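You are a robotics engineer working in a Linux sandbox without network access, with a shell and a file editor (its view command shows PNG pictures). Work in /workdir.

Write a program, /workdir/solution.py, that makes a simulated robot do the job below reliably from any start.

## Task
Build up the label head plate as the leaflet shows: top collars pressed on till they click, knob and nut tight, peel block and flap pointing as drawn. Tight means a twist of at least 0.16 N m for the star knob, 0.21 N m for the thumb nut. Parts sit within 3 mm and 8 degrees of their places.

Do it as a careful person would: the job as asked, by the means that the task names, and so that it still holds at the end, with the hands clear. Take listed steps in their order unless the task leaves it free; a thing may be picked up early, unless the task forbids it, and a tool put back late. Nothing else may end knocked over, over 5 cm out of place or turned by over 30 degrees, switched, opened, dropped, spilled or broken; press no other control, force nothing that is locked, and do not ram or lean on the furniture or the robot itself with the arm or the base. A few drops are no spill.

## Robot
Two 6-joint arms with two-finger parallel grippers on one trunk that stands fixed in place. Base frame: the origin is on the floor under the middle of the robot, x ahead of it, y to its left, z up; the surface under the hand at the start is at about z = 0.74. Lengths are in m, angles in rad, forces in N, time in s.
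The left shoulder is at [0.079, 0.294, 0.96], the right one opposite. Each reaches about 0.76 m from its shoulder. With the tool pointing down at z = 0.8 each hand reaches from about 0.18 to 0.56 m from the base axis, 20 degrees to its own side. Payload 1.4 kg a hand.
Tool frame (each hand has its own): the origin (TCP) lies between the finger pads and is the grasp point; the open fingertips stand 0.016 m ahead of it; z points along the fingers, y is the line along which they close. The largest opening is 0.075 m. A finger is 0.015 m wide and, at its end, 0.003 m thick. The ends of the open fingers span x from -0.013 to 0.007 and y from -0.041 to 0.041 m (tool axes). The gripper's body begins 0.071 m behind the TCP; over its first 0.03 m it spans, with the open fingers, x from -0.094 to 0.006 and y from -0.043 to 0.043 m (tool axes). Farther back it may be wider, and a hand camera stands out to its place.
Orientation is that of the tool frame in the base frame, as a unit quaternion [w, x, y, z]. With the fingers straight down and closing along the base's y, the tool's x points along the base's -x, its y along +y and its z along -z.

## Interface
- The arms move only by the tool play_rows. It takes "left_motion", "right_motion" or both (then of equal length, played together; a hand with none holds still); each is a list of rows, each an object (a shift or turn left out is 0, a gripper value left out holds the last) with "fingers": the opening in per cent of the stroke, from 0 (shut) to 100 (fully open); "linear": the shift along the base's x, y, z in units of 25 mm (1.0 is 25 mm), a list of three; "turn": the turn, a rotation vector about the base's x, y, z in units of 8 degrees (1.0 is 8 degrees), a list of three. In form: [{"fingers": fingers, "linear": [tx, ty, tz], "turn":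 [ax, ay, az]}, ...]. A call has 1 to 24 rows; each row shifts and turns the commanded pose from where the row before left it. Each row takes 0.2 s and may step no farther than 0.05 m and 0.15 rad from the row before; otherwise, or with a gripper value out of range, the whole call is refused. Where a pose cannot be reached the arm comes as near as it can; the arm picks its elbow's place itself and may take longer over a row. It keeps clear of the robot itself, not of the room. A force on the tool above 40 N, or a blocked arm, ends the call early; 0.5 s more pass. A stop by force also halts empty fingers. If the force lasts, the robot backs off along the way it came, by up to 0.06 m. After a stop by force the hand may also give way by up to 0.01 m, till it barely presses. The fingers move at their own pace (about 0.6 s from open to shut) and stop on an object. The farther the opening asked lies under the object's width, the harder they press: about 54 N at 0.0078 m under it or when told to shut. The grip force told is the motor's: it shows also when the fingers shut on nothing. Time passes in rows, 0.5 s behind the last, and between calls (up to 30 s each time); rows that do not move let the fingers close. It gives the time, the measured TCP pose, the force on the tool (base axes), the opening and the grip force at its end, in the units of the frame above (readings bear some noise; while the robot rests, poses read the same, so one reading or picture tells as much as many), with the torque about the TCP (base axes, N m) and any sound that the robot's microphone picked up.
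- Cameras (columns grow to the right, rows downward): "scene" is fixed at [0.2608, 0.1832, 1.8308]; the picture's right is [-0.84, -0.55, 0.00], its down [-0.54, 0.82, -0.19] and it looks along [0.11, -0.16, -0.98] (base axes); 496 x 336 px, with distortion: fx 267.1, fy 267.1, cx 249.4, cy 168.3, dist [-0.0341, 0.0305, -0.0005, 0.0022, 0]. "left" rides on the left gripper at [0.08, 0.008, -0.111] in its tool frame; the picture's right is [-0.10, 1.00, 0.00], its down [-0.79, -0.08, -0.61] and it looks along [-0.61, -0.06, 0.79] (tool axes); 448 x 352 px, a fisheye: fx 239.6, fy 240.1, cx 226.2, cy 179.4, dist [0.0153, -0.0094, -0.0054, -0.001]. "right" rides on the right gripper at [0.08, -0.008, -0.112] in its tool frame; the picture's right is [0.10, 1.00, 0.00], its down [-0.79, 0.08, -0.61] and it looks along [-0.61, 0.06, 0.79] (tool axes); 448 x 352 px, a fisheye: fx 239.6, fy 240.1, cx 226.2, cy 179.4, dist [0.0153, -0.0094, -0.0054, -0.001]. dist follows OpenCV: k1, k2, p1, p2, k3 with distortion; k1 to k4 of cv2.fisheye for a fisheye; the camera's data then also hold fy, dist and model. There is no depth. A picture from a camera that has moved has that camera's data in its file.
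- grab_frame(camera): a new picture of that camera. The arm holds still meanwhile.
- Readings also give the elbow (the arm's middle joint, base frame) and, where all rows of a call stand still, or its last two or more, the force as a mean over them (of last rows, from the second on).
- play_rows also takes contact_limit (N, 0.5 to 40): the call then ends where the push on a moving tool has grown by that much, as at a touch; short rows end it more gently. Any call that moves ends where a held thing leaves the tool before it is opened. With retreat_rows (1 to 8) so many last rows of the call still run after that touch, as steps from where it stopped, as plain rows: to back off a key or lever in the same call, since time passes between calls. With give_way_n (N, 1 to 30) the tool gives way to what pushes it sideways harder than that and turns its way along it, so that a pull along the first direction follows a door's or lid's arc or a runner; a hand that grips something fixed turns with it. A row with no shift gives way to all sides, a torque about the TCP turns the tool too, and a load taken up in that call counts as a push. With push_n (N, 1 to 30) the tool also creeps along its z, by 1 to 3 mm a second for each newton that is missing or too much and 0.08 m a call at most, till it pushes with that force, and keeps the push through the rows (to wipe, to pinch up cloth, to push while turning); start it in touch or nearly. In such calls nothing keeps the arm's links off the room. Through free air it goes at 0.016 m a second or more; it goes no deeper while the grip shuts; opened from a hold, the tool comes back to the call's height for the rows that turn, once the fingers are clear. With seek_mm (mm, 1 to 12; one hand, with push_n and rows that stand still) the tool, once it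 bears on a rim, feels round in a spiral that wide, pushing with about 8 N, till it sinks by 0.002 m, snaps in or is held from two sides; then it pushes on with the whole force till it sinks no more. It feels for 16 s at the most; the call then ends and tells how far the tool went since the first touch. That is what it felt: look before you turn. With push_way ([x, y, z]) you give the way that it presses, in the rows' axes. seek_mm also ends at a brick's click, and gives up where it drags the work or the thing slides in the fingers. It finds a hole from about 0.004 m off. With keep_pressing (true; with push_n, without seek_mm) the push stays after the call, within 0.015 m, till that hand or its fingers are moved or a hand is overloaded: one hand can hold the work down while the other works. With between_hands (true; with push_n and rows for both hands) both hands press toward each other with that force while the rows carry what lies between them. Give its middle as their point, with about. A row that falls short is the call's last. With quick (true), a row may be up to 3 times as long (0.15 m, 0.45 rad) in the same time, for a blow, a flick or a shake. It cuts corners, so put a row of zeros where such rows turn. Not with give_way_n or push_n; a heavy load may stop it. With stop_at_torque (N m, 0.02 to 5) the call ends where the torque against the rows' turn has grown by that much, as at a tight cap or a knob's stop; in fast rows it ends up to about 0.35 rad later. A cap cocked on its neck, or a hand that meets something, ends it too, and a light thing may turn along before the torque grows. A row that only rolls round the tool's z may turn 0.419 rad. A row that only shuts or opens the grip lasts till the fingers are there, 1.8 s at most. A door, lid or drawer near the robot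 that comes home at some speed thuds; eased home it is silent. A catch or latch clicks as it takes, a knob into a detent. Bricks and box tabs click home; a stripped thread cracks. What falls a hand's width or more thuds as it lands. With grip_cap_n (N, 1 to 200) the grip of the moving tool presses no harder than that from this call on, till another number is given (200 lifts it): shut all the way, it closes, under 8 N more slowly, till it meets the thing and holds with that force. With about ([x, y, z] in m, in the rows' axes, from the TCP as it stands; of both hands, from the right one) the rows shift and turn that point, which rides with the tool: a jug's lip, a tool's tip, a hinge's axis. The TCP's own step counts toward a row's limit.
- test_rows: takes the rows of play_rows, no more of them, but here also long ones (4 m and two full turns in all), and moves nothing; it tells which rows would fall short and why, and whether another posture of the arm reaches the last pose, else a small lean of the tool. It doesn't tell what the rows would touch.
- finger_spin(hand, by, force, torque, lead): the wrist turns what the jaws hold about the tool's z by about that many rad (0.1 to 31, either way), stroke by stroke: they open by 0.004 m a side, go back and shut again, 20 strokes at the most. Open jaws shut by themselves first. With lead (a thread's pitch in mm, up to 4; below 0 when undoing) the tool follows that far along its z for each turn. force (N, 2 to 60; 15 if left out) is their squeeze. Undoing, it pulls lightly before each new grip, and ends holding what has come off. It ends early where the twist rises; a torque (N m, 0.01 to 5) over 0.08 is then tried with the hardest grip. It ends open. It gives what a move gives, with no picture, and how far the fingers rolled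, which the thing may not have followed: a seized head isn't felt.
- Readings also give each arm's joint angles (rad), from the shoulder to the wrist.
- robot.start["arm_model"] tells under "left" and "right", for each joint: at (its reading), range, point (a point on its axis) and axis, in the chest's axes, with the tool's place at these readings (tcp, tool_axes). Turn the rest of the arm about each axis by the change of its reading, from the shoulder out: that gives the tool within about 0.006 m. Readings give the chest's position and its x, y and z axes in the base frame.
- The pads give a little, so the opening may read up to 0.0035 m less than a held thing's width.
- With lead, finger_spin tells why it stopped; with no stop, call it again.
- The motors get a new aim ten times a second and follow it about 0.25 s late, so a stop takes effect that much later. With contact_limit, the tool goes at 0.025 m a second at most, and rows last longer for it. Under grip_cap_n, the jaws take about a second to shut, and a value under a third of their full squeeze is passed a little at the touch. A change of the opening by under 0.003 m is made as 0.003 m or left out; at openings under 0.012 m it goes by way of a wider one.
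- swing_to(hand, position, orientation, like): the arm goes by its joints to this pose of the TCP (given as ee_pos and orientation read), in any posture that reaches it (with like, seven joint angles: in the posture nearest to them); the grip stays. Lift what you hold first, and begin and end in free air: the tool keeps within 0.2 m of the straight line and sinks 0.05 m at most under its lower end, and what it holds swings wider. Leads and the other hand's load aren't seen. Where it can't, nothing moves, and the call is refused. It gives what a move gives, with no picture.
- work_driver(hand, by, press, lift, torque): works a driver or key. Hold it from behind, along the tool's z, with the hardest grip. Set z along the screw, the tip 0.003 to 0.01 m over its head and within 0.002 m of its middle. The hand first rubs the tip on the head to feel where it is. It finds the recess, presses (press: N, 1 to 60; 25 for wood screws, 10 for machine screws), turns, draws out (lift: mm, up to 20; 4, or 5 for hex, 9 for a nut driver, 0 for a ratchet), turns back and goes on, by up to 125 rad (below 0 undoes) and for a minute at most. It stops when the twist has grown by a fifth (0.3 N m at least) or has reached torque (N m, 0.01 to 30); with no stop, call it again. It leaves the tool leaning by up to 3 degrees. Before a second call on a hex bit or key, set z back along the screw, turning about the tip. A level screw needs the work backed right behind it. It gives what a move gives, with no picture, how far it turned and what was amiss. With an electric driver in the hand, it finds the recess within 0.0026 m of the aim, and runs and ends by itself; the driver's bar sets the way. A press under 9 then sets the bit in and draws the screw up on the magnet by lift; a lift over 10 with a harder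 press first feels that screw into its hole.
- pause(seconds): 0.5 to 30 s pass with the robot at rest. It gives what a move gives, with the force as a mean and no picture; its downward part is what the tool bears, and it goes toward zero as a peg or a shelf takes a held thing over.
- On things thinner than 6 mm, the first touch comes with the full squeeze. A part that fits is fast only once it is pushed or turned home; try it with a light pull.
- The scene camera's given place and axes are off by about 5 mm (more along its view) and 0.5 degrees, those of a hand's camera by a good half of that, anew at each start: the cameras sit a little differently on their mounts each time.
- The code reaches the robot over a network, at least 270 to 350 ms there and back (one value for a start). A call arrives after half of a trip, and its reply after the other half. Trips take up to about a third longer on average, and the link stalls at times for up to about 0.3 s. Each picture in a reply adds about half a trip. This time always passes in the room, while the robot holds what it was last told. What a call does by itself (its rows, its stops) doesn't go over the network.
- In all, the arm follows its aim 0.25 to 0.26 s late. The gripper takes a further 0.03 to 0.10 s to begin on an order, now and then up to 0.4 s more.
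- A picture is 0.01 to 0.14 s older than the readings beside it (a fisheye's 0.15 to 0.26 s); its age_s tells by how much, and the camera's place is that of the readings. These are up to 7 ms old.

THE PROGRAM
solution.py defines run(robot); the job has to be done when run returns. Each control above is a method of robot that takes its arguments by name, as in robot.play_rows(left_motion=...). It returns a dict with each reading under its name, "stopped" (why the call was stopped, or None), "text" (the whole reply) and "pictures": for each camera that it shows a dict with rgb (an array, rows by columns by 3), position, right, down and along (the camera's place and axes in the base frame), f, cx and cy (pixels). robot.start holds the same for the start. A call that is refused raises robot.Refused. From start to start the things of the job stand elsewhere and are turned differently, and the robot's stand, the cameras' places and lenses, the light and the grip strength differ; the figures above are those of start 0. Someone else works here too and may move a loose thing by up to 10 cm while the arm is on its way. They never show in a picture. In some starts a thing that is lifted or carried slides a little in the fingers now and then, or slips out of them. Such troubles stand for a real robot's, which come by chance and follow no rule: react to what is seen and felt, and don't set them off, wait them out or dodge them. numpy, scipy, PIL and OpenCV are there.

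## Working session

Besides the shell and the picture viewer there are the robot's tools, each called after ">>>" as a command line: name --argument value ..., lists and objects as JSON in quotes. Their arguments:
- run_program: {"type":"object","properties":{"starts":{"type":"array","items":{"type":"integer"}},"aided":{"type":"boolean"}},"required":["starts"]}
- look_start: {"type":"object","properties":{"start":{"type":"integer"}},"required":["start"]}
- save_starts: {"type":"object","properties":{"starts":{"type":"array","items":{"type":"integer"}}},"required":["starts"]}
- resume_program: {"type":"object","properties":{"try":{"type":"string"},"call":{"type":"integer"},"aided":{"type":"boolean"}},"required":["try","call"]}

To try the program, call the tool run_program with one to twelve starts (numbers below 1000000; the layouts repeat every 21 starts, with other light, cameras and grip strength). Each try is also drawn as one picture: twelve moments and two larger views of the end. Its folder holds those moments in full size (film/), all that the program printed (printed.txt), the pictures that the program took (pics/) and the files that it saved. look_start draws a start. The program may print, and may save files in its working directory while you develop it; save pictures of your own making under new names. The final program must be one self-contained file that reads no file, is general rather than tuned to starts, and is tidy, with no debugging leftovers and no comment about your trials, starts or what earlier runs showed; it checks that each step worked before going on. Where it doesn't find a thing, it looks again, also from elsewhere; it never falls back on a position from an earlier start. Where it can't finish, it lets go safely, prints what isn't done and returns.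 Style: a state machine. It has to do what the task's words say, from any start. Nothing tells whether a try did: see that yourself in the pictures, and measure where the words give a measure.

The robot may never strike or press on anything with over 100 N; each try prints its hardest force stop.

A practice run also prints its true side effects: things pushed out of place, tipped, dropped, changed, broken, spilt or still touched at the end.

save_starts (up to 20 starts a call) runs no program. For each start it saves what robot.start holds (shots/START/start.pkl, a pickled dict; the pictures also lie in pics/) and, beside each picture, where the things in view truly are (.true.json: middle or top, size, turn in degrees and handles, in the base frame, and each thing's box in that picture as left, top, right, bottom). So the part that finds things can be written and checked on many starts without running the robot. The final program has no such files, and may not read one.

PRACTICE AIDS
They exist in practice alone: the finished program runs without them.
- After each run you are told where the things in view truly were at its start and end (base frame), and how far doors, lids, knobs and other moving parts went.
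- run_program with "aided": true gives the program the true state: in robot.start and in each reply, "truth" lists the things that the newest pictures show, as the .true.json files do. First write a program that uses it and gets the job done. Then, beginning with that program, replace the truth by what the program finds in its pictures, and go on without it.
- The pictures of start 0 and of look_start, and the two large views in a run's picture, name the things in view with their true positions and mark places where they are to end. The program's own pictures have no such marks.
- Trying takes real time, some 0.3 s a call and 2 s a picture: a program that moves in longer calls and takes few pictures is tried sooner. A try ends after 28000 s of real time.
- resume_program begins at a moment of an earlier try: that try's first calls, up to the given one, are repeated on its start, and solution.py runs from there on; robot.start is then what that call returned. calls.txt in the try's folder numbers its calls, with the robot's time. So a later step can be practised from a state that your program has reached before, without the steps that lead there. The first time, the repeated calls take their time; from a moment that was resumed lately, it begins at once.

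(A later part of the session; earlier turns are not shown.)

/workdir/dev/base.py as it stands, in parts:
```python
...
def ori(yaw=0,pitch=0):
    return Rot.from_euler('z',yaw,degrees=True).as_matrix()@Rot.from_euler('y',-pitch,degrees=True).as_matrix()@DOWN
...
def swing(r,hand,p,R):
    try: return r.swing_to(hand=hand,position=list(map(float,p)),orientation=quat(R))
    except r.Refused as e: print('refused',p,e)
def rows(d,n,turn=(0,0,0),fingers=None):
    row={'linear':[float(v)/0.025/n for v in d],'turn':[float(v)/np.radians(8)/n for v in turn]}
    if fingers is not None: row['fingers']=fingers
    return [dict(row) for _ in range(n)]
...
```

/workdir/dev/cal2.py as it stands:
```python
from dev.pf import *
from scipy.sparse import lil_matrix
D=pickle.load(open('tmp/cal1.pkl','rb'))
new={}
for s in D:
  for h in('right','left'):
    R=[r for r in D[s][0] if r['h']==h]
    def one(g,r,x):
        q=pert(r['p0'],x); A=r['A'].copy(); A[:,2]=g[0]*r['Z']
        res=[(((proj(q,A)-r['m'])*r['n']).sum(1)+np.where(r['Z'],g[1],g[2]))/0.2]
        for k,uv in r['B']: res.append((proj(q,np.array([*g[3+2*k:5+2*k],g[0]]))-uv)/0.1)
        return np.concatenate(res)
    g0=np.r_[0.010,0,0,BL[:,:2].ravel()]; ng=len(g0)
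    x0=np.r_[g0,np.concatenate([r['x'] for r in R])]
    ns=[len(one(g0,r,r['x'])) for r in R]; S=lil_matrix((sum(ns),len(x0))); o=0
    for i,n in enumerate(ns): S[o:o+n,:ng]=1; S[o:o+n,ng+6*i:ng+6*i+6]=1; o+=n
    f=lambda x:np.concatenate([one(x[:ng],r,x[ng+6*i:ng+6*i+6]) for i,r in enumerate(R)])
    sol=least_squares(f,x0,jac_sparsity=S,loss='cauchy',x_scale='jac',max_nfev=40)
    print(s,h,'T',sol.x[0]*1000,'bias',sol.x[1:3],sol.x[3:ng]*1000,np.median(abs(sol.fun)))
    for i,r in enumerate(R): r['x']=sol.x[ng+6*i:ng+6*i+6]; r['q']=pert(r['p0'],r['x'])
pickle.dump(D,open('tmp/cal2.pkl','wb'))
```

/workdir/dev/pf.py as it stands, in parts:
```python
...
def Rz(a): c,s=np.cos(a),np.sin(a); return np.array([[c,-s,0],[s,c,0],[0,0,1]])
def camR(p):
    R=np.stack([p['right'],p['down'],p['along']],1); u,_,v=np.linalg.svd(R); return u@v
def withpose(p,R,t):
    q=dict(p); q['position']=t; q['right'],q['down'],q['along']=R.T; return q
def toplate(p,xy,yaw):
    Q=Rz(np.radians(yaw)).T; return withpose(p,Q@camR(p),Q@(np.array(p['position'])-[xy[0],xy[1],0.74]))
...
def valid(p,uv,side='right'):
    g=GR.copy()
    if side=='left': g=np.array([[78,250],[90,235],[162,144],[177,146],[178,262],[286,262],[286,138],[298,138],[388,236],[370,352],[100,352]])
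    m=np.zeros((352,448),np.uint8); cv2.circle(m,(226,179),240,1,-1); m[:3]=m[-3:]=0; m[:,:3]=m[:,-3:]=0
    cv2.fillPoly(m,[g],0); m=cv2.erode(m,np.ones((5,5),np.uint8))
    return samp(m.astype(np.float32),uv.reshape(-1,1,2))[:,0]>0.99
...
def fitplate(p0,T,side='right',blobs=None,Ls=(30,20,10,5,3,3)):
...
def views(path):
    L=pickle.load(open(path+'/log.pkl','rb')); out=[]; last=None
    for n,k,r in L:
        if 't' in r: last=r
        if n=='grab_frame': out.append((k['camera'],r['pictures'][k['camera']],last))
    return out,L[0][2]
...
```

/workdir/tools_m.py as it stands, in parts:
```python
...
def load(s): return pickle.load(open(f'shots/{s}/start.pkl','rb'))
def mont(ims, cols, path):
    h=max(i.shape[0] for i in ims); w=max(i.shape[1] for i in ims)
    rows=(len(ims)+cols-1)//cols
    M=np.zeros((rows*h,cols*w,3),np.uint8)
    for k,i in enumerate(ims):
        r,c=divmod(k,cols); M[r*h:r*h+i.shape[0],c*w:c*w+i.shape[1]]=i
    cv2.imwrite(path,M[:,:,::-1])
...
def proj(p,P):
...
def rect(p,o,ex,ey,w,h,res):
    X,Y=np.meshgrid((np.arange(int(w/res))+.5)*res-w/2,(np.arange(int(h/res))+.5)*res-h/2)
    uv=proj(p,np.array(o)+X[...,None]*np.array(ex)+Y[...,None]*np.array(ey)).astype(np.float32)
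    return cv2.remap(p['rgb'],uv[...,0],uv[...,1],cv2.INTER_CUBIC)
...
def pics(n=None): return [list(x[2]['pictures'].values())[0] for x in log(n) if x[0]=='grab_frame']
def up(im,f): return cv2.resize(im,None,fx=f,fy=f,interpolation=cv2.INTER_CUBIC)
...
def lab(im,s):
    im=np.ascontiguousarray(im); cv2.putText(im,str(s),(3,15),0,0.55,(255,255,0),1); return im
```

```bash
cd /workdir; sed -i 's/np.array(\[\*g\[3+2\*k:5+2\*k\],g\[0\]\])/np.array([*g[3+2*k:5+2*k],g[9]])/; s/g0=np.r_\[0.010,0,0,BL\[:,:2\].ravel()\]/g0=np.r_[0.010,0,0,BL[:,:2].ravel(),0.01]/' dev/cal2.py; python3 -m dev.cal2
cat >> dev/pf.py <<'E'
class Kin:
    def __init__(s,m):
        J=[0,1,3,4,5,6]; s.q0=np.array(m['at'])[J]; s.P=np.array(m['point'])[J]+[0,0,0.96]; s.A=np.array(m['axis'])[J]
        s.A/=np.linalg.norm(s.A,axis=1)[:,None]; s.t=np.array(m['tcp'])+[0,0,0.96]; u,_,v=np.linalg.svd(np.array(m['tool_axes']).T); s.R=u@v; s.rng=np.array(m['range'])[J]
    def fk(s,q,full=False):
        R=np.eye(3); t=np.zeros(3); Ps=[];As=[]
        for i in range(6):
            Ps.append(R@s.P[i]+t); As.append(R@s.A[i])
            E=Rot.from_rotvec(s.A[i]*(q[i]-s.q0[i])).as_matrix(); t=t+R@(s.P[i]-E@s.P[i]); R=R@E
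        if full: return R@s.R,R@s.t+t,np.array(Ps),np.array(As)
        return R@s.R,R@s.t+t
def mat(q): return Rot.from_quat([q[1],q[2],q[3],q[0]]).as_matrix()
def joints(rd,h): return np.array(rd[h+'_joint angles'])[[0,1,3,4,5,6]]
E
cat > dev/cal3.py <<'E'
from dev.pf import *
D=pickle.load(open('tmp/cal2.pkl','rb'))
PL={2:((0.424,-0.135),-139),6:((0.525,0.066),-90)}
for s in D:
  for h in('right','left'):
    R=[r for r in D[s][0] if r['h']==h]; K=Kin(D[s][1]['arm_model'][h])
    e=[]
    for r in R:
        r['j']=joints(r['rd'],h); Rt,t,Ps,As=K.fk(r['j'],True); r['T']=(Rt,t)
        e.append(np.r_[(t-r['rd'][h+'_ee_pos'])*1000,np.degrees(Rot.from_matrix(Rt@mat(r['rd'][h+'_orientation']).T).as_rotvec())])
        # gravity torque, crude masses
        cm=[(Ps[1]+Ps[2])/2,(Ps[2]+Ps[3])/2,Ps[4],Ps[5]+(t-Ps[5])*0.3]; ms=[1.4,1.0,0.7,0.9]; first=[1,2,3,5]
        r['tau']=np.array([sum(m*9.81*As[i]@np.cross(c-Ps[i],[0,0,-1]) for c,m,f in zip(cm,ms,first) if f>=i) for i in range(6)])
    print(s,h,'fk-read',np.mean(e,0),np.std(e,0))
    def model(x,r):
        dq=x[:6]+x[6:12]*r['tau']
        R1,t1=K.fk(r['j']+dq); R0,t0=r['T']; Rc=R0.T@camR(r['p']); tc=R0.T@(r['p']['position']-t0)
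        Rw=R1@Rot.from_rotvec(x[15:18]).as_matrix()@Rc; tw=t1+R1@(tc+x[12:15])
        Q=Rz(np.radians(PL[s][1])+x[20]).T
        return Q@Rw,Q@(tw-np.r_[PL[s][0]+x[18:20],0.74]), Q
    def errs(x):
        o=[]
        for r in R:
            Rm,tm,Q=model(x,r); o.append(np.r_[Q.T@(r['q']['position']-tm)*1000,np.degrees(Q.T@Rot.from_matrix(camR(r['q'])@Rm.T).as_rotvec())])
        return np.array(o)
    for name,sc in (('offsets',1e-6),('+sag',0.02)):
        sig=np.r_[[0.05]*6,[sc]*6,[0.003]*3,[0.01]*3,0.0005,0.0005,0.005]
        sol=least_squares(lambda x:np.r_[(errs(x)/[.5,.5,.5,.15,.15,.15]).ravel(),x/sig],np.zeros(21),x_scale=sig,loss='soft_l1'); x=sol.x
        print('  ',name,'rms',errs(x).std(0),'off',np.degrees(x[:6]),'c',np.degrees(x[6:12]),'cam',x[12:15]*1000,np.degrees(x[15:18]))
    if s==2 and h=='right': print(errs(x))
E
python3 -m dev.cal3
```

```text
2 right T 10.060913465840374 bias [-0.035 -0.013] [-91.411  28.643   4.523  27.294 -51.441 -61.195  10.795] 0.304028052043535
2 left T 9.98853153491391 bias [ 0.002 -0.004] [-91.07   28.762   4.932  27.397 -51.182 -60.979  10.962] 0.2952213914865412
6 right T 9.99990185775876 bias [-0.019  0.031] [-91.341  28.812   4.798  27.549 -51.318 -61.083  10.791] 0.2850313744718168
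6 left T 9.967213018606678 bias [ 0.019 -0.022] [-91.002  28.756   4.958  27.321 -51.2   -61.127  11.126] 0.3000405049191065
2 right fk-read [-0.006  0.042  0.061  0.003 -0.017  0.012] [0.234 0.241 0.223 0.057 0.055 0.056]
   offsets rms [0.916 0.93  0.667 0.282 0.119 0.201] off [ 0.3    0.226  1.2   -2.124 -0.615 -5.521] c [-0. -0.  0. -0. -0.  0.] cam [-0.579 -0.287 -0.936] [ 0.063 -0.316 -0.027]
   +sag rms [0.903 0.84  0.692 0.24  0.151 0.197] off [ 0.254  0.528 -0.119 -2.067 -0.614 -5.535] c [ 0.    -0.013  0.213 -0.248 -0.662  0.443] cam [-0.802 -0.324 -1.434] [ 0.055 -0.283 -0.022]
[[-1.289 -0.357 -0.117  0.315 -0.454  0.158]
 [ 1.571  0.014 -0.285 -0.124  0.142 -0.008]
 [-0.261  0.264 -0.343 -0.11  -0.092  0.23 ]
 [-0.367  0.202 -0.58  -0.171 -0.174  0.145]
 [-0.353  0.126 -0.724 -0.113 -0.189  0.177]
 [-0.713  0.101 -0.4    0.229 -0.13  -0.374]
 [-1.057  0.245  0.6    0.128 -0.123 -0.059]
 [-0.246 -0.098 -0.388  0.017  0.035  0.149]
 [-0.047 -0.539 -0.081  0.03   0.033 -0.014]
 [-0.882  0.056 -0.073  0.08   0.099  0.289]
 [-0.009 -0.781  1.293  0.108 -0.081 -0.1  ]
 [-1.064 -2.082  0.572  0.115 -0.304 -0.387]
 [ 1.802 -0.766 -1.007 -0.095  0.251 -0.041]
 [ 0.451 -0.098 -1.101 -0.014  0.205  0.149]
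 [ 0.538 -0.333 -1.014 -0.035  0.195  0.136]
 [-0.464 -0.028  0.763 -0.23  -0.168  0.161]
 [ 0.311  0.533  1.483 -0.049 -0.109 -0.119]
 [-1.098  0.192  0.573  0.083 -0.061 -0.106]
 [-0.463  0.511  0.764  0.037 -0.009 -0.154]
 [ 0.086 -0.279  0.346  0.008 -0.055 -0.356]
 [ 2.2    0.285  0.587 -0.032  0.181  0.199]
 [ 1.467  0.032 -0.511 -0.114 -0.139 -0.434]
 [-0.235  1.628 -0.561 -0.635  0.104 -0.031]
 [-0.531  1.723 -0.227 -0.59   0.136  0.053]
 [ 0.11   0.86  -0.46  -0.595  0.117 -0.087]
 [ 0.427 -0.922  0.592  0.21  -0.044 -0.043]
 [-0.176 -0.901  0.309  0.312 -0.193  0.245]
 [ 0.932 -1.779 -0.162  0.307  0.021 -0.089]
 [ 0.865 -1.098  0.193  0.109 -0.045  0.008]
 [ 0.704 -0.284  0.182  0.071 -0.034  0.274]
 [ 1.108  0.69  -1.468 -0.155  0.002 -0.328]
 [-1.825  1.387 -1.335 -0.437  0.098 -0.096]
 [ 0.826 -1.376  0.393 -0.158 -0.003 -0.305]
 [-0.087  0.463  0.126 -0.155 -0.107 -0.053]
 [-0.394  0.888  0.409 -0.4   -0.2   -0.038]]
2 left fk-read [-0.073 -0.071 -0.005  0.008  0.002 -0.022] [0.222 0.247 0.315 0.057 0.057 0.063]
   offsets rms [1.113 0.55  0.782 0.141 0.121 0.14 ] off [ 0.923  0.765  0.19  -1.24   2.277  0.7  ] c [-0. -0.  0.  0.  0.  0.] cam [-2.512 -2.91  -0.678] [-0.23   0.086  0.081]
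   +sag rms [1.02  0.591 0.652 0.118 0.089 0.137] off [ 0.962  1.435 -2.562 -1.063  2.291  0.732] c [ 0.    -0.037  0.411 -0.074  0.207 -0.267] cam [-2.672 -2.929 -0.768] [-0.226  0.085  0.091]
6 right fk-read [-0.004 -0.019 -0.096 -0.017  0.005  0.012] [0.339 0.232 0.345 0.051 0.069 0.071]
   offsets rms [0.646 0.591 0.429 0.113 0.085 0.148] off [ 0.559  0.3    0.247 -3.372  2.393 -0.765] c [-0. -0.  0. -0.  0.  0.] cam [ 1.996  0.392 -3.479] [-0.311 -0.136 -0.062]
   +sag rms [0.606 0.578 0.406 0.114 0.093 0.126] off [ 0.571  0.177 -1.076 -3.124  2.293 -0.754] c [-0.     0.005  0.218 -0.14   1.451  0.551] cam [ 2.056  0.395 -2.915] [-0.287 -0.202 -0.066]
6 left fk-read [-0.05   0.031 -0.076  0.02   0.021  0.009] [0.21  0.253 0.271 0.048 0.053 0.069]
   offsets rms [0.805 1.004 0.826 0.148 0.149 0.132] off [-0.625  0.263  0.954 -1.559 -0.64   3.173] c [-0.  0.  0.  0. -0.  0.] cam [-5.358 -0.482 -0.844] [ 0.105 -0.143 -0.059]
   +sag rms [0.772 1.004 0.783 0.119 0.138 0.133] off [-0.631 -0.221 -2.647 -1.307 -0.623  3.163] c [-0.     0.044  0.599 -0.243 -0.346  0.091] cam [-5.272 -0.484 -0.505] [ 0.133 -0.128 -0.056]
```

```bash
cd /workdir; sed -i 's/^BL=.*/BL=np.array([[-0.0912,0.02875,.022,.024],[0.0048,0.0274,.022,.024],[-0.0513,-0.0611,.022,.024]])/' dev/pf.py; cat > dev/posts.py <<'E'
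from dev.pf import *
D=pickle.load(open('tmp/cal2.pkl','rb'))
R=[r for s in D for r in D[s][0]]
N={'7':(-.118,.047),'9':(-.022,.047),'8':(-.078,-.042),'pin':(-.005,-.045),'stud':(.048,-.045),'sq':(.114,-.045),'drv':(.088,.045)}
ims=[]
for k,(x,y) in N.items():
    zs=np.arange(0.02,0.072,0.001); sc=[]; A=[]
    for z in zs:
        S=[rect(r['q'],[x,y,z],[1,0,0],[0,-1,0],0.024,0.024,0.0002).astype(np.float32).mean(2) for r in R if valid(r['q'],proj(r['q'],np.array([[x+a,y+b,z] for a in(-.012,.012) for b in(-.012,.012)])),r['h']).all()]
        a=np.mean(S,0); A.append(a); g=cv2.GaussianBlur(a,(0,0),2); sc.append((np.gradient(g)[0]**2+np.gradient(g)[1]**2).mean())
    sc=np.array(sc); pk=[i for i in range(1,len(sc)-1) if sc[i]>sc[i-1] and sc[i]>sc[i+1]]; pk=sorted(pk,key=lambda i:-sc[i])[:2]
    for i in pk:
        a=A[i]; z=zs[i]+0.0005*(sc[i-1]-sc[i+1])/(sc[i-1]-2*sc[i]+sc[i+1])
        m=a>(np.percentile(a,97)+np.percentile(a,30))/2; Y,X=np.nonzero(m)
        print(k,'z',round(z*1000,1),'xy',round(x*1000+(X.mean()+.5)*.2-12,2),round(y*1000-(Y.mean()+.5)*.2+12,2),'d',round(2*np.sqrt(m.sum()/np.pi)*.2,2),'sq',round(np.sqrt(m.sum())*.2,2),round(sc[i],2))
        ims.append(lab(up(np.repeat(np.clip(a*1.5,0,255).astype(np.uint8)[...,None],3,2),1.5),f'{k} {z*1000:.1f}'))
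mont(ims,7,'tmp/a.png')
E
python3 -m dev.posts
```

```text
7 z 62.6 xy -118.24 45.48 d 9.23 sq 8.18 2.22
9 z 62.8 xy -22.0 45.89 d 9.75 sq 8.64 3.71
8 z 62.9 xy -78.1 -42.49 d 9.89 sq 8.76 4.91
pin z 34.9 xy -4.03 -44.3 d 7.91 sq 7.01 5.75
pin z 50.3 xy 0.6 -50.85 d 13.4 sq 11.88 0.09
stud z 28.7 xy 50.2 -44.16 d 8.62 sq 7.64 5.33
stud z 43.7 xy 50.35 -46.4 d 9.22 sq 8.17 2.43
sq z 39.2 xy 116.53 -44.16 d 8.7 sq 7.71 5.18
sq z 58.7 xy 119.53 -48.83 d 13.12 sq 11.63 0.13
drv z 42.8 xy 92.97 41.94 d 12.35 sq 10.95 7.07
drv z 52.5 xy 92.66 41.48 d 9.78 sq 8.67 2.85
```

View /workdir/tmp/a.png

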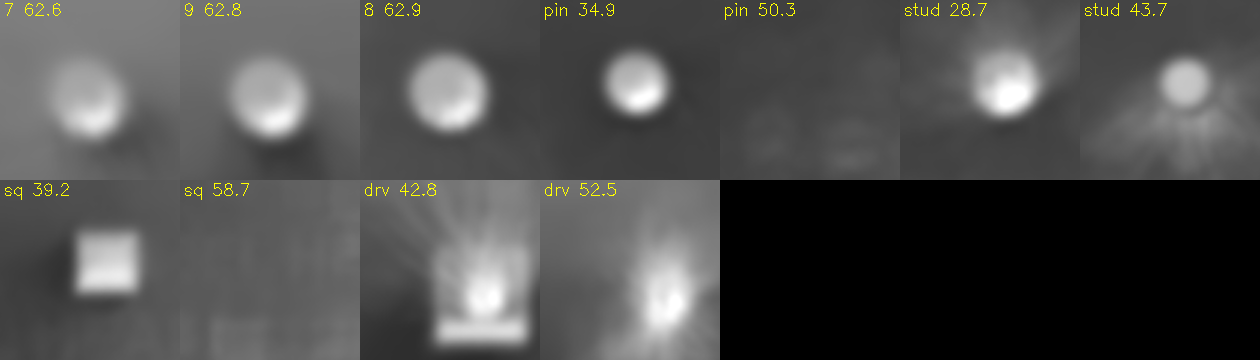

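```bash
cd /workdir; cat > dev/posts2.py <<'E'
from dev.pf import *
D=pickle.load(open('tmp/cal2.pkl','rb'))
R=[r for s in D for r in D[s][0]]
N={'7':(-.118,.046,.063,.005),'9':(-.022,.046,.063,.005),'8':(-.078,-.042,.063,.005),'pin':(-.004,-.044,.035,.004),'stud':(.05,-.044,.044,.003),'sq':(.116,-.044,.039,.004),'drv':(.092,.042,.043,.006),'dtop':(.092,.042,.068,.003)}
ims=[]
for dz in (-0.001,0,0.001):
  for k,(x,y,z,rad) in N.items():
    z+=dz
    S=[rect(r['q'],[x,y,z],[1,0,0],[0,-1,0],0.02,0.02,0.0001).astype(np.float32).mean(2) for r in R if valid(r['q'],proj(r['q'],np.array([[x+a,y+b,z] for a in(-.012,.012) for b in(-.012,.012)])),r['h']).all()]
    a=np.percentile(S,30,axis=0); a=(a-a.min())/(a.max()-a.min())*255
    im=np.repeat(a.astype(np.uint8)[...,None],3,2)
    if k in('sq','drv'): cv2.rectangle(im,(int(100-rad*1e4),)*2,(int(100+rad*1e4),)*2,(255,0,0))
    else: cv2.circle(im,(100,100),int(rad*1e4),(255,0,0))
    ims.append(lab(im,f'{k} {z*1000:.1f}'))
P=pics(7)
for i,k in ((6,'dtop'),(7,'dtop'),(6,'stud'),(7,'stud'),(12,'9'),(13,'8'),(9,'pin'),(3,'sq')):
    q,x,_,s=fitplate(toplate(P[i],(0.424,-0.135),-139),0.010,'right',BL)
    x,y,z,_=N[k]; d=np.array([x,y,0])-q['position']; d[2]=0; d/=np.linalg.norm(d); e=np.cross(d,[0,0,1])
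    im=gam(rect(q,[x,y,0.04],e,[0,0,-1],0.02,0.08,0.0001),0.7)
    for zz in range(10,80,10): cv2.line(im,(0,800-zz*10),(20,800-zz*10),(255,255,0))
    for xx in (-5,-4,0,4,5): cv2.line(im,(100+xx*10,0),(100+xx*10,40),(255,255,0))
    if i==6 and k=='dtop': col=[]
    col.append(lab(im,k))
mont(ims,8,'tmp/a.png'); cv2.imwrite('tmp/a.png',np.vstack([cv2.imread('tmp/a.png'),np.hstack(col)[:,:,::-1]]))
E
python3 -m dev.posts2
```

```text
(no output)
```

View /workdir/tmp/a.png

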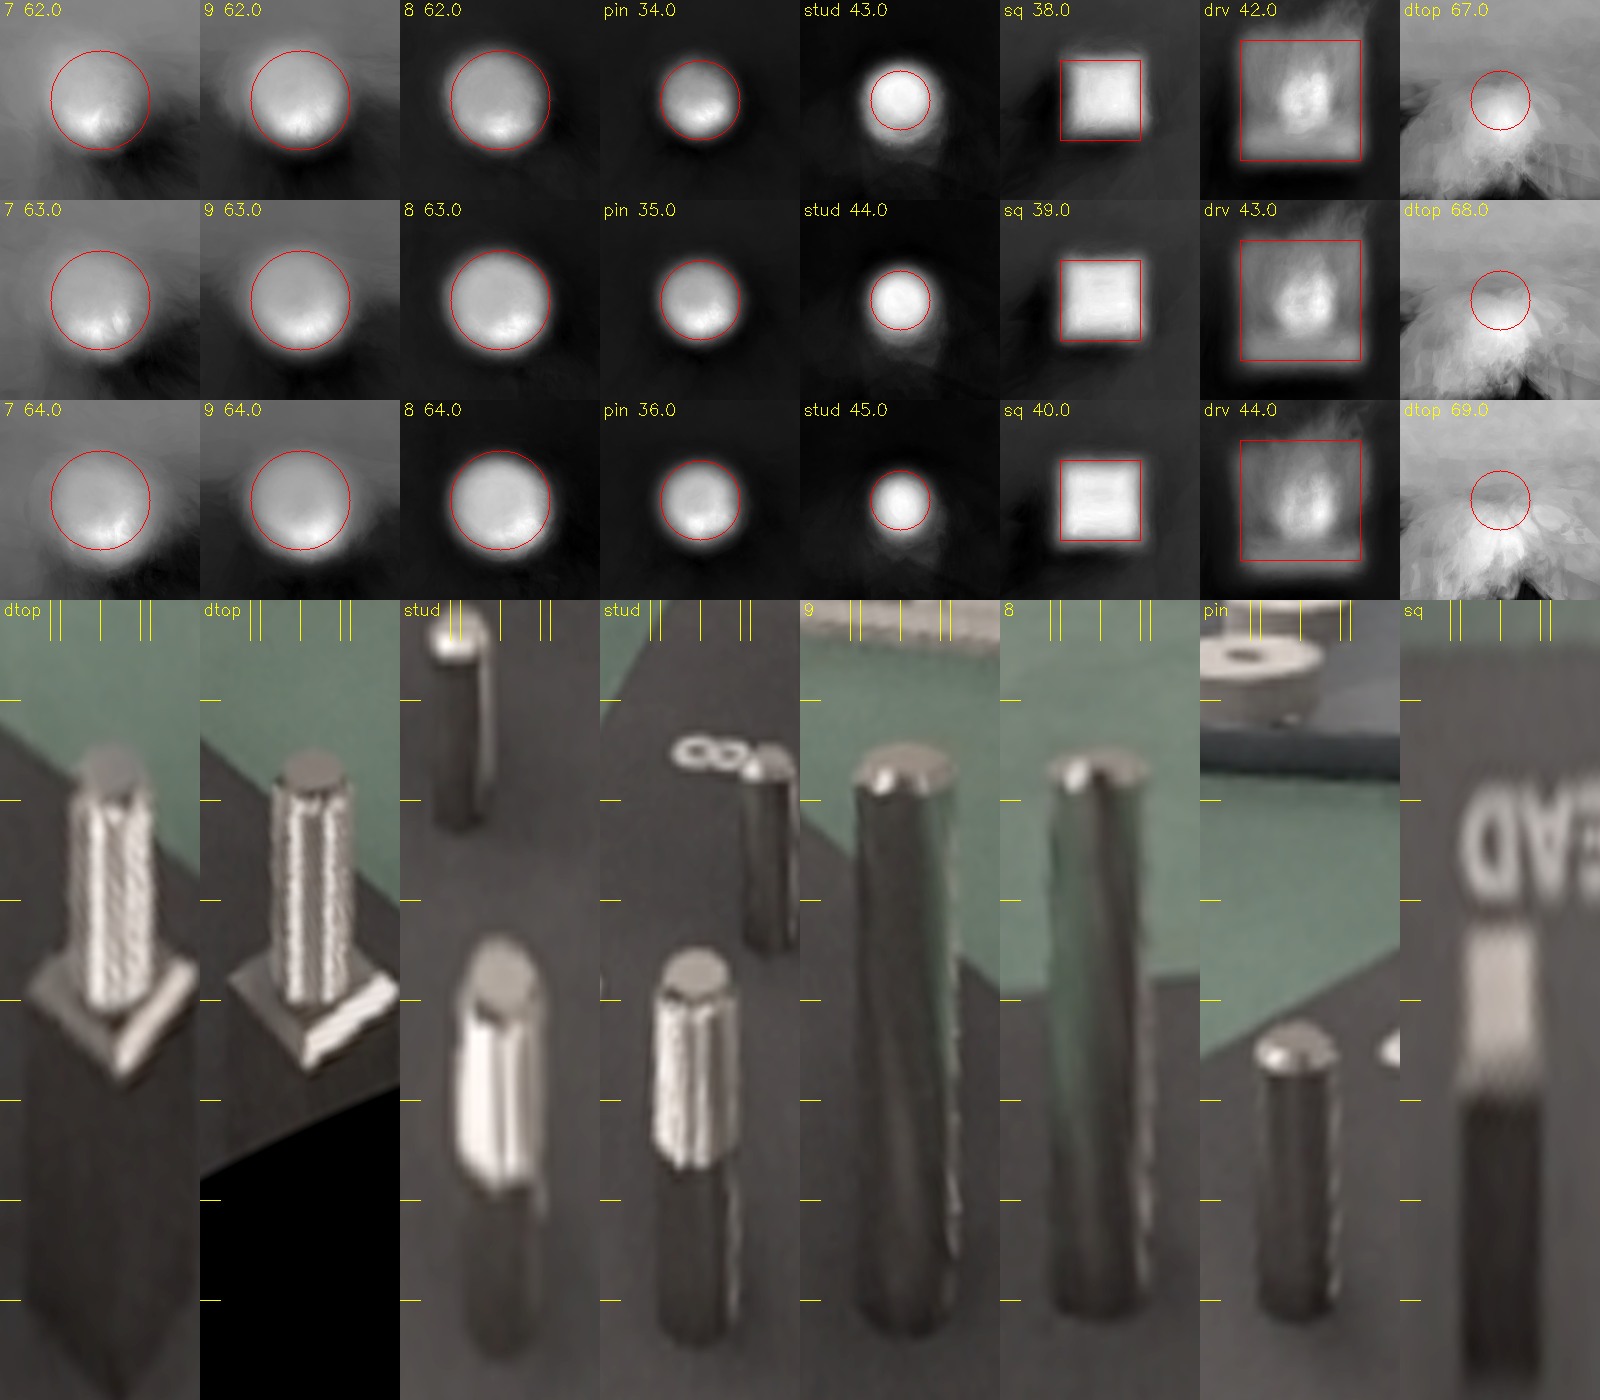

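```bash
cd /workdir
cat dev/base.py - > solution.py <<'E'
def main(r):
    H='right'
    def show(tag,a):
        print(tag,'t',a['t'],np.array(a[H+'_ee_pos'])*1000,a[H+'_ft_force'],a[H+'_finger_gap'],a[H+'_grasp_force'],a['stopped'])
    def play(m,**k): return r.play_rows(right_motion=m,**k)
    a=swing(r,H,[0.382,-0.227,0.89],ori(36)); show('swing',a)
    a=play(rows([0,0,-0.105],8,fingers=60)); show('down',a)
    r.grab_frame(camera=H)
    a=play(rows([0,0,0],4,fingers=0)); show('shut',a)
    r.grab_frame(camera=H)
    for i in range(8):
        a=play(rows([-0.0075,0.0075,0],3)); show('pull',a)
        if a['stopped']: break
    r.grab_frame(camera=H)
    a=play(rows([0,0,0],4,fingers=60)); show('open',a)
    a=play(rows([0,0,0.1],4)); show('up',a)
    r.grab_frame(camera=H)
E
```

```text
(no output)
```

>>> run_program --starts '[2]'

```text
start 2: the program ran to its end; ended at 23 s after 17 calls; force stops 0; side effects: none; picture: runs/009_start2/film.png
truly, at the start (base frame, m): label head plate middle [0.424, -0.135, 0.774], turned -139.0 degrees; flat collar middle [0.456, 0.263, 0.75], turned -107.0 degrees; guide roller middle [0.522, 0.243, 0.757], turned -107.0 degrees; flat collar middle [0.438, 0.199, 0.75], turned -107.0 degrees; guide roller middle [0.503, 0.18, 0.757], turned -107.0 degrees; flat collar middle [0.419, 0.136, 0.75], turned -107.0 degrees; guide roller middle [0.484, 0.117, 0.757], turned -107.0 degrees; drive roller middle [0.453, -0.375, 0.761], turned -114.0 degrees; clamp disc middle [0.427, -0.436, 0.748], turned -114.0 degrees; peel block middle [0.501, -0.435, 0.753], turned -114.0 degrees; wipe-down flap middle [0.565, -0.453, 0.757], turned -114.0 degrees; clip-on collar middle [0.587, 0.224, 0.753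], turned -17.0 degrees; clip-on collar middle [0.568, 0.161, 0.753], turned -17.0 degrees; clip-on collar middle [0.549, 0.097, 0.753], turned -17.0 degrees; star knob middle [0.402, -0.492, 0.753], turned -24.0 degrees; thumb nut middle [0.521, -0.549, 0.752], turned -24.0 degrees
truly, at the end (base frame, m): label head plate middle [0.392, -0.113, 0.774], turned -152.0 degrees; flat collar middle [0.456, 0.263, 0.75], turned -107.0 degrees; guide roller middle [0.522, 0.243, 0.757], turned -107.0 degrees; flat collar middle [0.438, 0.199, 0.75], turned -107.0 degrees; guide roller middle [0.503, 0.18, 0.757], turned -107.0 degrees; flat collar middle [0.419, 0.136, 0.75], turned -107.0 degrees; guide roller middle [0.484, 0.117, 0.757], turned -107.0 degrees; drive roller middle [0.453, -0.375, 0.761], turned -114.0 degrees; clamp disc middle [0.427, -0.436, 0.748], turned -114.0 degrees; peel block middle [0.501, -0.435, 0.753], turned -114.0 degrees; wipe-down flap middle [0.565, -0.453, 0.757], turned -114.0 degrees; clip-on collar middle [0.587, 0.224, 0.753], turned -17.0 degrees; clip-on collar middle [0.568, 0.161, 0.753], turned -17.0 degrees; clip-on collar middle [0.549, 0.097, 0.753], turned -17.0 degrees; star knob middle [0.402, -0.492, 0.753], turned -24.0 degrees; thumb nut middle [0.521, -0.549, 0.752], turned -24.0 degrees
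swing t 1.1 [ 382.8 -228.1  887.4] [4.3, 1.0, 1.6] 0.0749 0.1 None
down t 3.5 [ 383.3 -227.1  786.7] [0.0, -0.2, 2.0] 0.0449 0.1 None
shut t 6.1 [ 381.9 -226.3  786.4] [0.7, 1.6, 1.9] 0.0119 50.6 None
pull t 8.1 [ 381.  -224.3  786.3] [5.3, -1.7, 0.1] 0.0119 51.0 None
pull t 9.6 [ 380.3 -223.3  786.4] [6.8, -6.1, 1.6] 0.0122 51.0 None
pull t 11.0 [ 376.3 -220.9  786. ] [5.6, -7.5, 1.5] 0.0125 50.6 None
pull t 12.5 [ 367.9 -217.3  786.2] [2.0, -8.1, 0.5] 0.0129 50.7 None
pull t 13.9 [ 360.9 -212.9  786.1] [6.1, -7.2, 0.7] 0.0132 50.6 None
pull t 15.4 [ 349.5 -205.   786.3] [7.1, -6.7, -0.3] 0.0135 50.8 None
pull t 16.9 [ 343.5 -201.3  786.2] [7.3, -8.5, 0.4] 0.0139 51.3 None
pull t 18.3 [ 331.1 -189.6  786.2] [3.4, -8.0, 0.2] 0.0145 50.8 None
open t 20.7 [ 325.1 -175.9  785.1] [2.7, -1.1, 0.1] 0.0455 0.8 None
up t 22.4 [ 323.1 -169.4  882.8] [0.3, -0.1, -1.4] 0.0452 0.2 None
```

```bash
cd /workdir
cat > dev/parts1.py <<'E'
from dev.pf import *
V,st=views('runs/007_start2')
CAL={'right':(np.radians([0.3,0.226,1.2,-2.124,-0.615,-5.521]),np.array([-0.579,-0.287,-0.936])/1e3,np.radians([0.063,-0.316,-0.027])),
'left':(np.radians([0.923,0.765,0.19,-1.24,2.277,0.7]),np.array([-2.512,-2.91,-0.678])/1e3,np.radians([-0.23,0.086,0.081]))}
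def fix(h,p,rd):
    K=Kin(st['arm_model'][h]); j=joints(rd,h); dq,dt,dr=CAL[h]
    R0,t0=K.fk(j); R1,t1=K.fk(j+dq)
    return withpose(p,R1@Rot.from_rotvec(dr).as_matrix()@R0.T@camR(p),t1+R1@(R0.T@(p['position']-t0)+dt))
Q=[fix(*v) for v in V]
def grid(im,res):
    im=np.ascontiguousarray(im); h,w=im.shape[:2]
    for k in range(-12,13):
        o=int(round(k*0.005/res)); L=12 if k%2==0 else 6
        cv2.line(im,(w//2+o,h-L),(w//2+o,h),(255,255,0)); cv2.line(im,(0,h//2+o),(L,h//2+o),(255,255,0))
    cv2.drawMarker(im,(w//2,h//2),(255,0,0),0,10); return im
if __name__=='__main__':
    T={'flat':(0.438,0.199,-107,.756,23,25),'guide':(0.503,0.18,-107,.770,28,26),'clip':(0.568,0.161,-107,.763,28,27),'drive':(0.453,-0.375,-114,.778,15,21),'disc':(0.427,-0.436,-114,.753,21,17),'nut':(0.521,-0.549,-114,.760,22,17),'flap':(0.565,-0.453,-114,.770,20,19)}
    ims=[];sd=[]
    for k,(x,y,a,z,i,j) in T.items():
        if k=='flap': x+=0.0193*0.407; y+=0.0193*0.914
        a=np.radians(a); ex=np.array([np.cos(a),np.sin(a),0]); ey=np.cross(ex,[0,0,1])
        ims.append(lab(grid(gam(rect(Q[i],[x,y,z],ex,ey,0.054,0.054,0.0002),.8),0.0002),k))
        d=np.array([x,y,0])-Q[j]['position']; d[2]=0; d/=np.linalg.norm(d); e=np.cross(d,[0,0,1])
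        sd.append(grid(gam(rect(Q[j],[x,y,0.759],e,[0,0,-1],0.054,0.054,0.0002),.8),0.0002))
    top=np.vstack([np.hstack(ims),np.hstack(sd)])
    a=np.radians(-114); ex=np.array([np.cos(a),np.sin(a),0]); ey=np.cross(ex,[0,0,1])
    b=[grid(gam(rect(Q[15],[0.501,-0.435,0.762],ex,ey,0.126,0.054,0.0002),.8),0.0002),grid(gam(rect(Q[19],[0.565,-0.453,0.759],ex,[0,0,-1],0.126,0.054,0.0002),.8),0.0002),grid(gam(rect(Q[16],[0.501,-0.435,0.762],ex,ey,0.126,0.054,0.0002),.8),0.0002)]
    cv2.imwrite('tmp/a.png',np.vstack([top,np.hstack(b)])[:,:,::-1])
E
python3 -m dev.parts1
```

```text
(no output)
```

View /workdir/tmp/a.png

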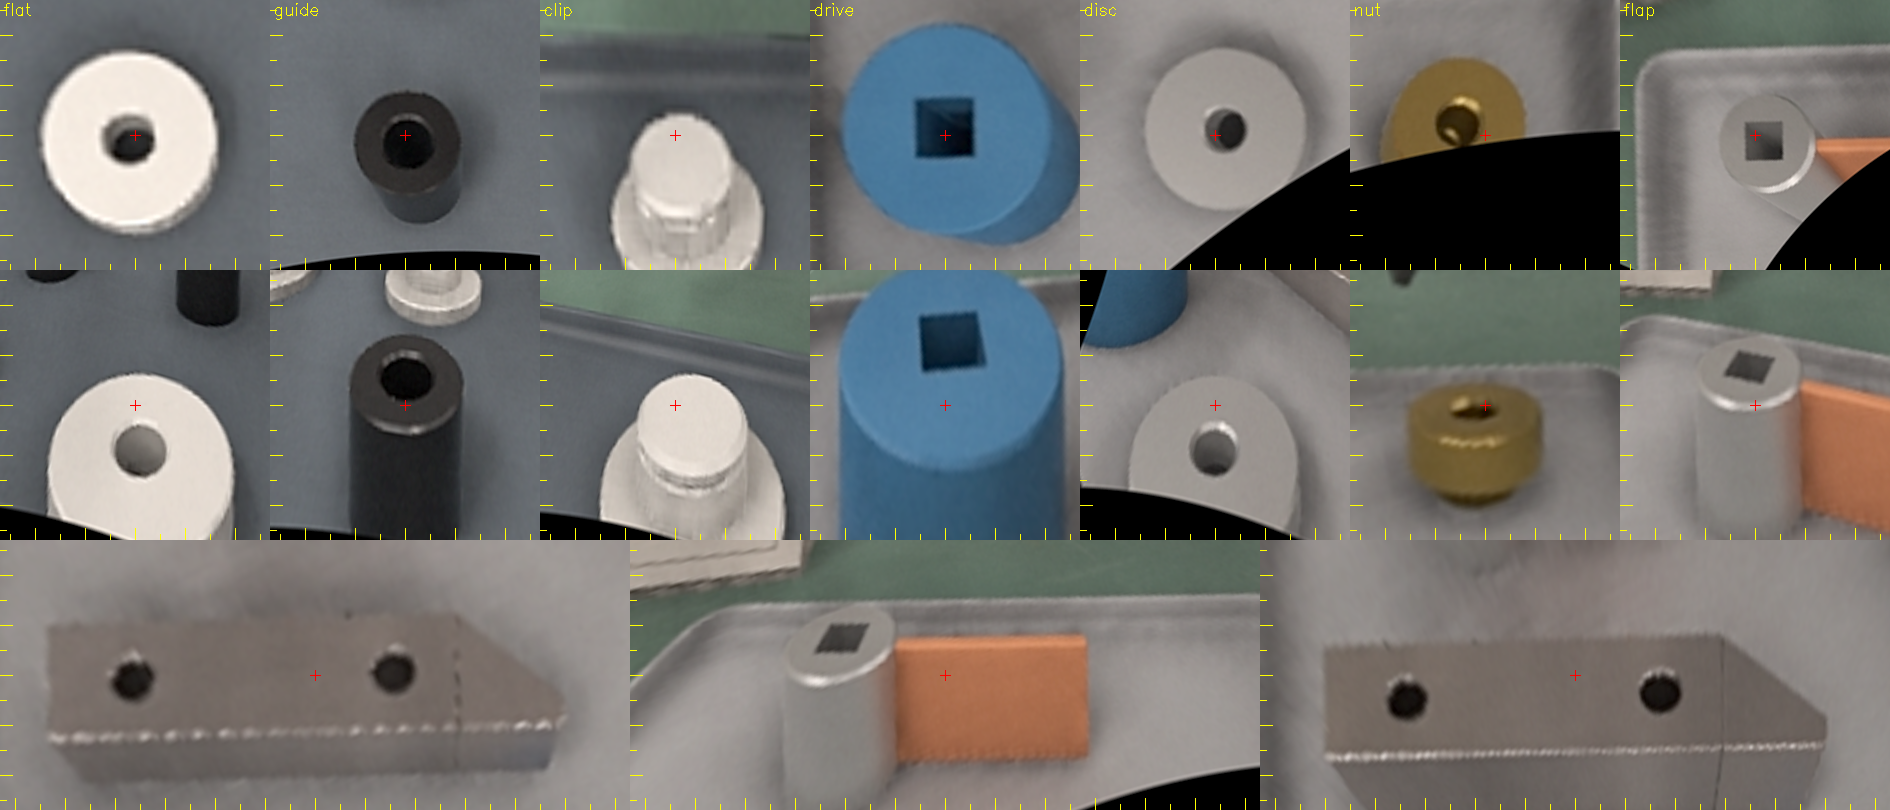

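```bash
cd /workdir; cat > dev/parts2.py <<'E'
from dev.parts1 import *
for i in range(15):
    q,x,_,s=fitplate(toplate(Q[i],(0.424,-0.135),-139),0.010,'right',BL,Ls=(10,5,3,3))
    print(i,x[:3]*1000,np.degrees(x[3:]),len(_[0]),len(_[4]))
for i in (23,24):
    im=rect(Q[i],[0.438,0.199,0.756],[1,0,0],[0,1,0],0.25,0.25,0.0002).mean(2)
    m=(im>170).astype(np.uint8); n,l,s,c=cv2.connectedComponentsWithStats(m)
    for k in range(1,n):
        if s[k,4]>5000:
            cn=cv2.findContours((l==k).astype(np.uint8),cv2.RETR_CCOMP,cv2.CHAIN_APPROX_NONE)[0]
            print(i,[(np.round(np.array(e[0])*0.2-125+[438,199],1),np.round(np.array(e[1])*.2,1)) for e in [cv2.fitEllipse(a) for a in cn if len(a)>50]])
E
python3 -m dev.parts2
```

```text
0 [ 2.347 -4.12   0.278] [-0.014  0.124 -0.821] 174 2
1 [ 3.483 -1.557 -0.084] [ 0.116  0.105 -0.978] 118 3
2 [ 1.36  -2.166  0.026] [-0.065  0.188 -0.759] 162 2
3 [ 2.644 -1.389 -0.82 ] [-0.105 -0.002 -0.951] 160 2
4 [ 4.367 -1.197  0.188] [-0.344  0.472 -0.85 ] 131 2
5 [ 3.296 -1.166 -0.377] [-0.095 -0.192 -0.408] 90 1
6 [ 2.168 -2.176 -0.428] [-0.037 -0.026 -0.27 ] 143 3
7 [ 1.619 -0.875 -0.775] [-0.026 -0.028 -0.102] 147 2
8 [ 2.281 -1.202 -0.344] [-0.107  0.12  -0.299] 142 2
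9 [ 1.949  1.638 -0.862] [-0.251  0.108 -0.39 ] 111 2
10 [-8.057  0.037  4.288] [ 0.301 -2.444 -1.043] 64 0
11 [0.153 0.057 0.567] [ 0.355 -0.772 -0.535] 57 0
12 [ 1.093  0.22  -0.837] [ 0.12  -0.244 -0.097] 103 2
13 [-0.786  1.012 -2.029] [ 0.253 -0.389 -0.178] 117 2
14 [ 0.383  1.252 -1.038] [ 0.106 -0.386 -0.023] 77 0
23 [(array([548.7,  99.1]), array([16.1, 21.8]))]
23 [(array([418.7, 139.5]), array([33.9, 34.1])), (array([418.7, 139.6]), array([10.6, 11.1]))]
23 [(array([552.8, 163.2]), array([23.7, 30.2]))]
23 [(array([437.3, 200.3]), array([34.3, 34.5])), (array([437.3, 200.3]), array([10.7, 11.3]))]
23 [(array([456.2, 261.6]), array([34.4, 34.8])), (array([456.1, 261.7]), array([10.7, 11.1]))]
24 [(array([421.7, 138.9]), array([27.3, 35. ])), (array([419.4, 140.1]), array([10.4, 10.5]))]
24 [(array([442.5, 198.6]), array([22.6, 35.9]))]
24 [(array([456.6, 260.1]), array([33.1, 34.4])), (array([456.1, 260.1]), array([10.4, 11.1]))]
```

```bash
cd /workdir
sed -i 's/t1+R1@(R0.T@(p\[.position.\]-t0)+dt))/t1+R1@(R0.T@(p["position"]-t0)+dt)+[0,0,0.0055])/' dev/parts1.py
python3 - <<'E'
import re
s=open('/workdir/dev/parts1.py').read()
s=s.replace("'nut':(0.521,-0.549,-114,.760,22,17)","'nut':(0.521,-0.549,-114,.760,21,17)")
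s+='''
    ims=[]
    for Qi,(x,y,a),z in ((Q[15],(0.4895,-0.4620,-114),0.75),(Q[23],(0.503,0.18,-107),0.75)):
        a=np.radians(a); ex=np.array([np.cos(a),np.sin(a),0]); ey=np.cross(ex,[0,0,1])
        ims.append(grid(gam(rect(Qi,[x,y,z],ex,ey,0.26,0.26,0.0004),.8),0.0004))
    mont(ims,2,'tmp/b.png')
'''
open('/workdir/dev/parts1.py','w').write(s)
E
python3 -m dev.parts1
```

```text
(no output)
```

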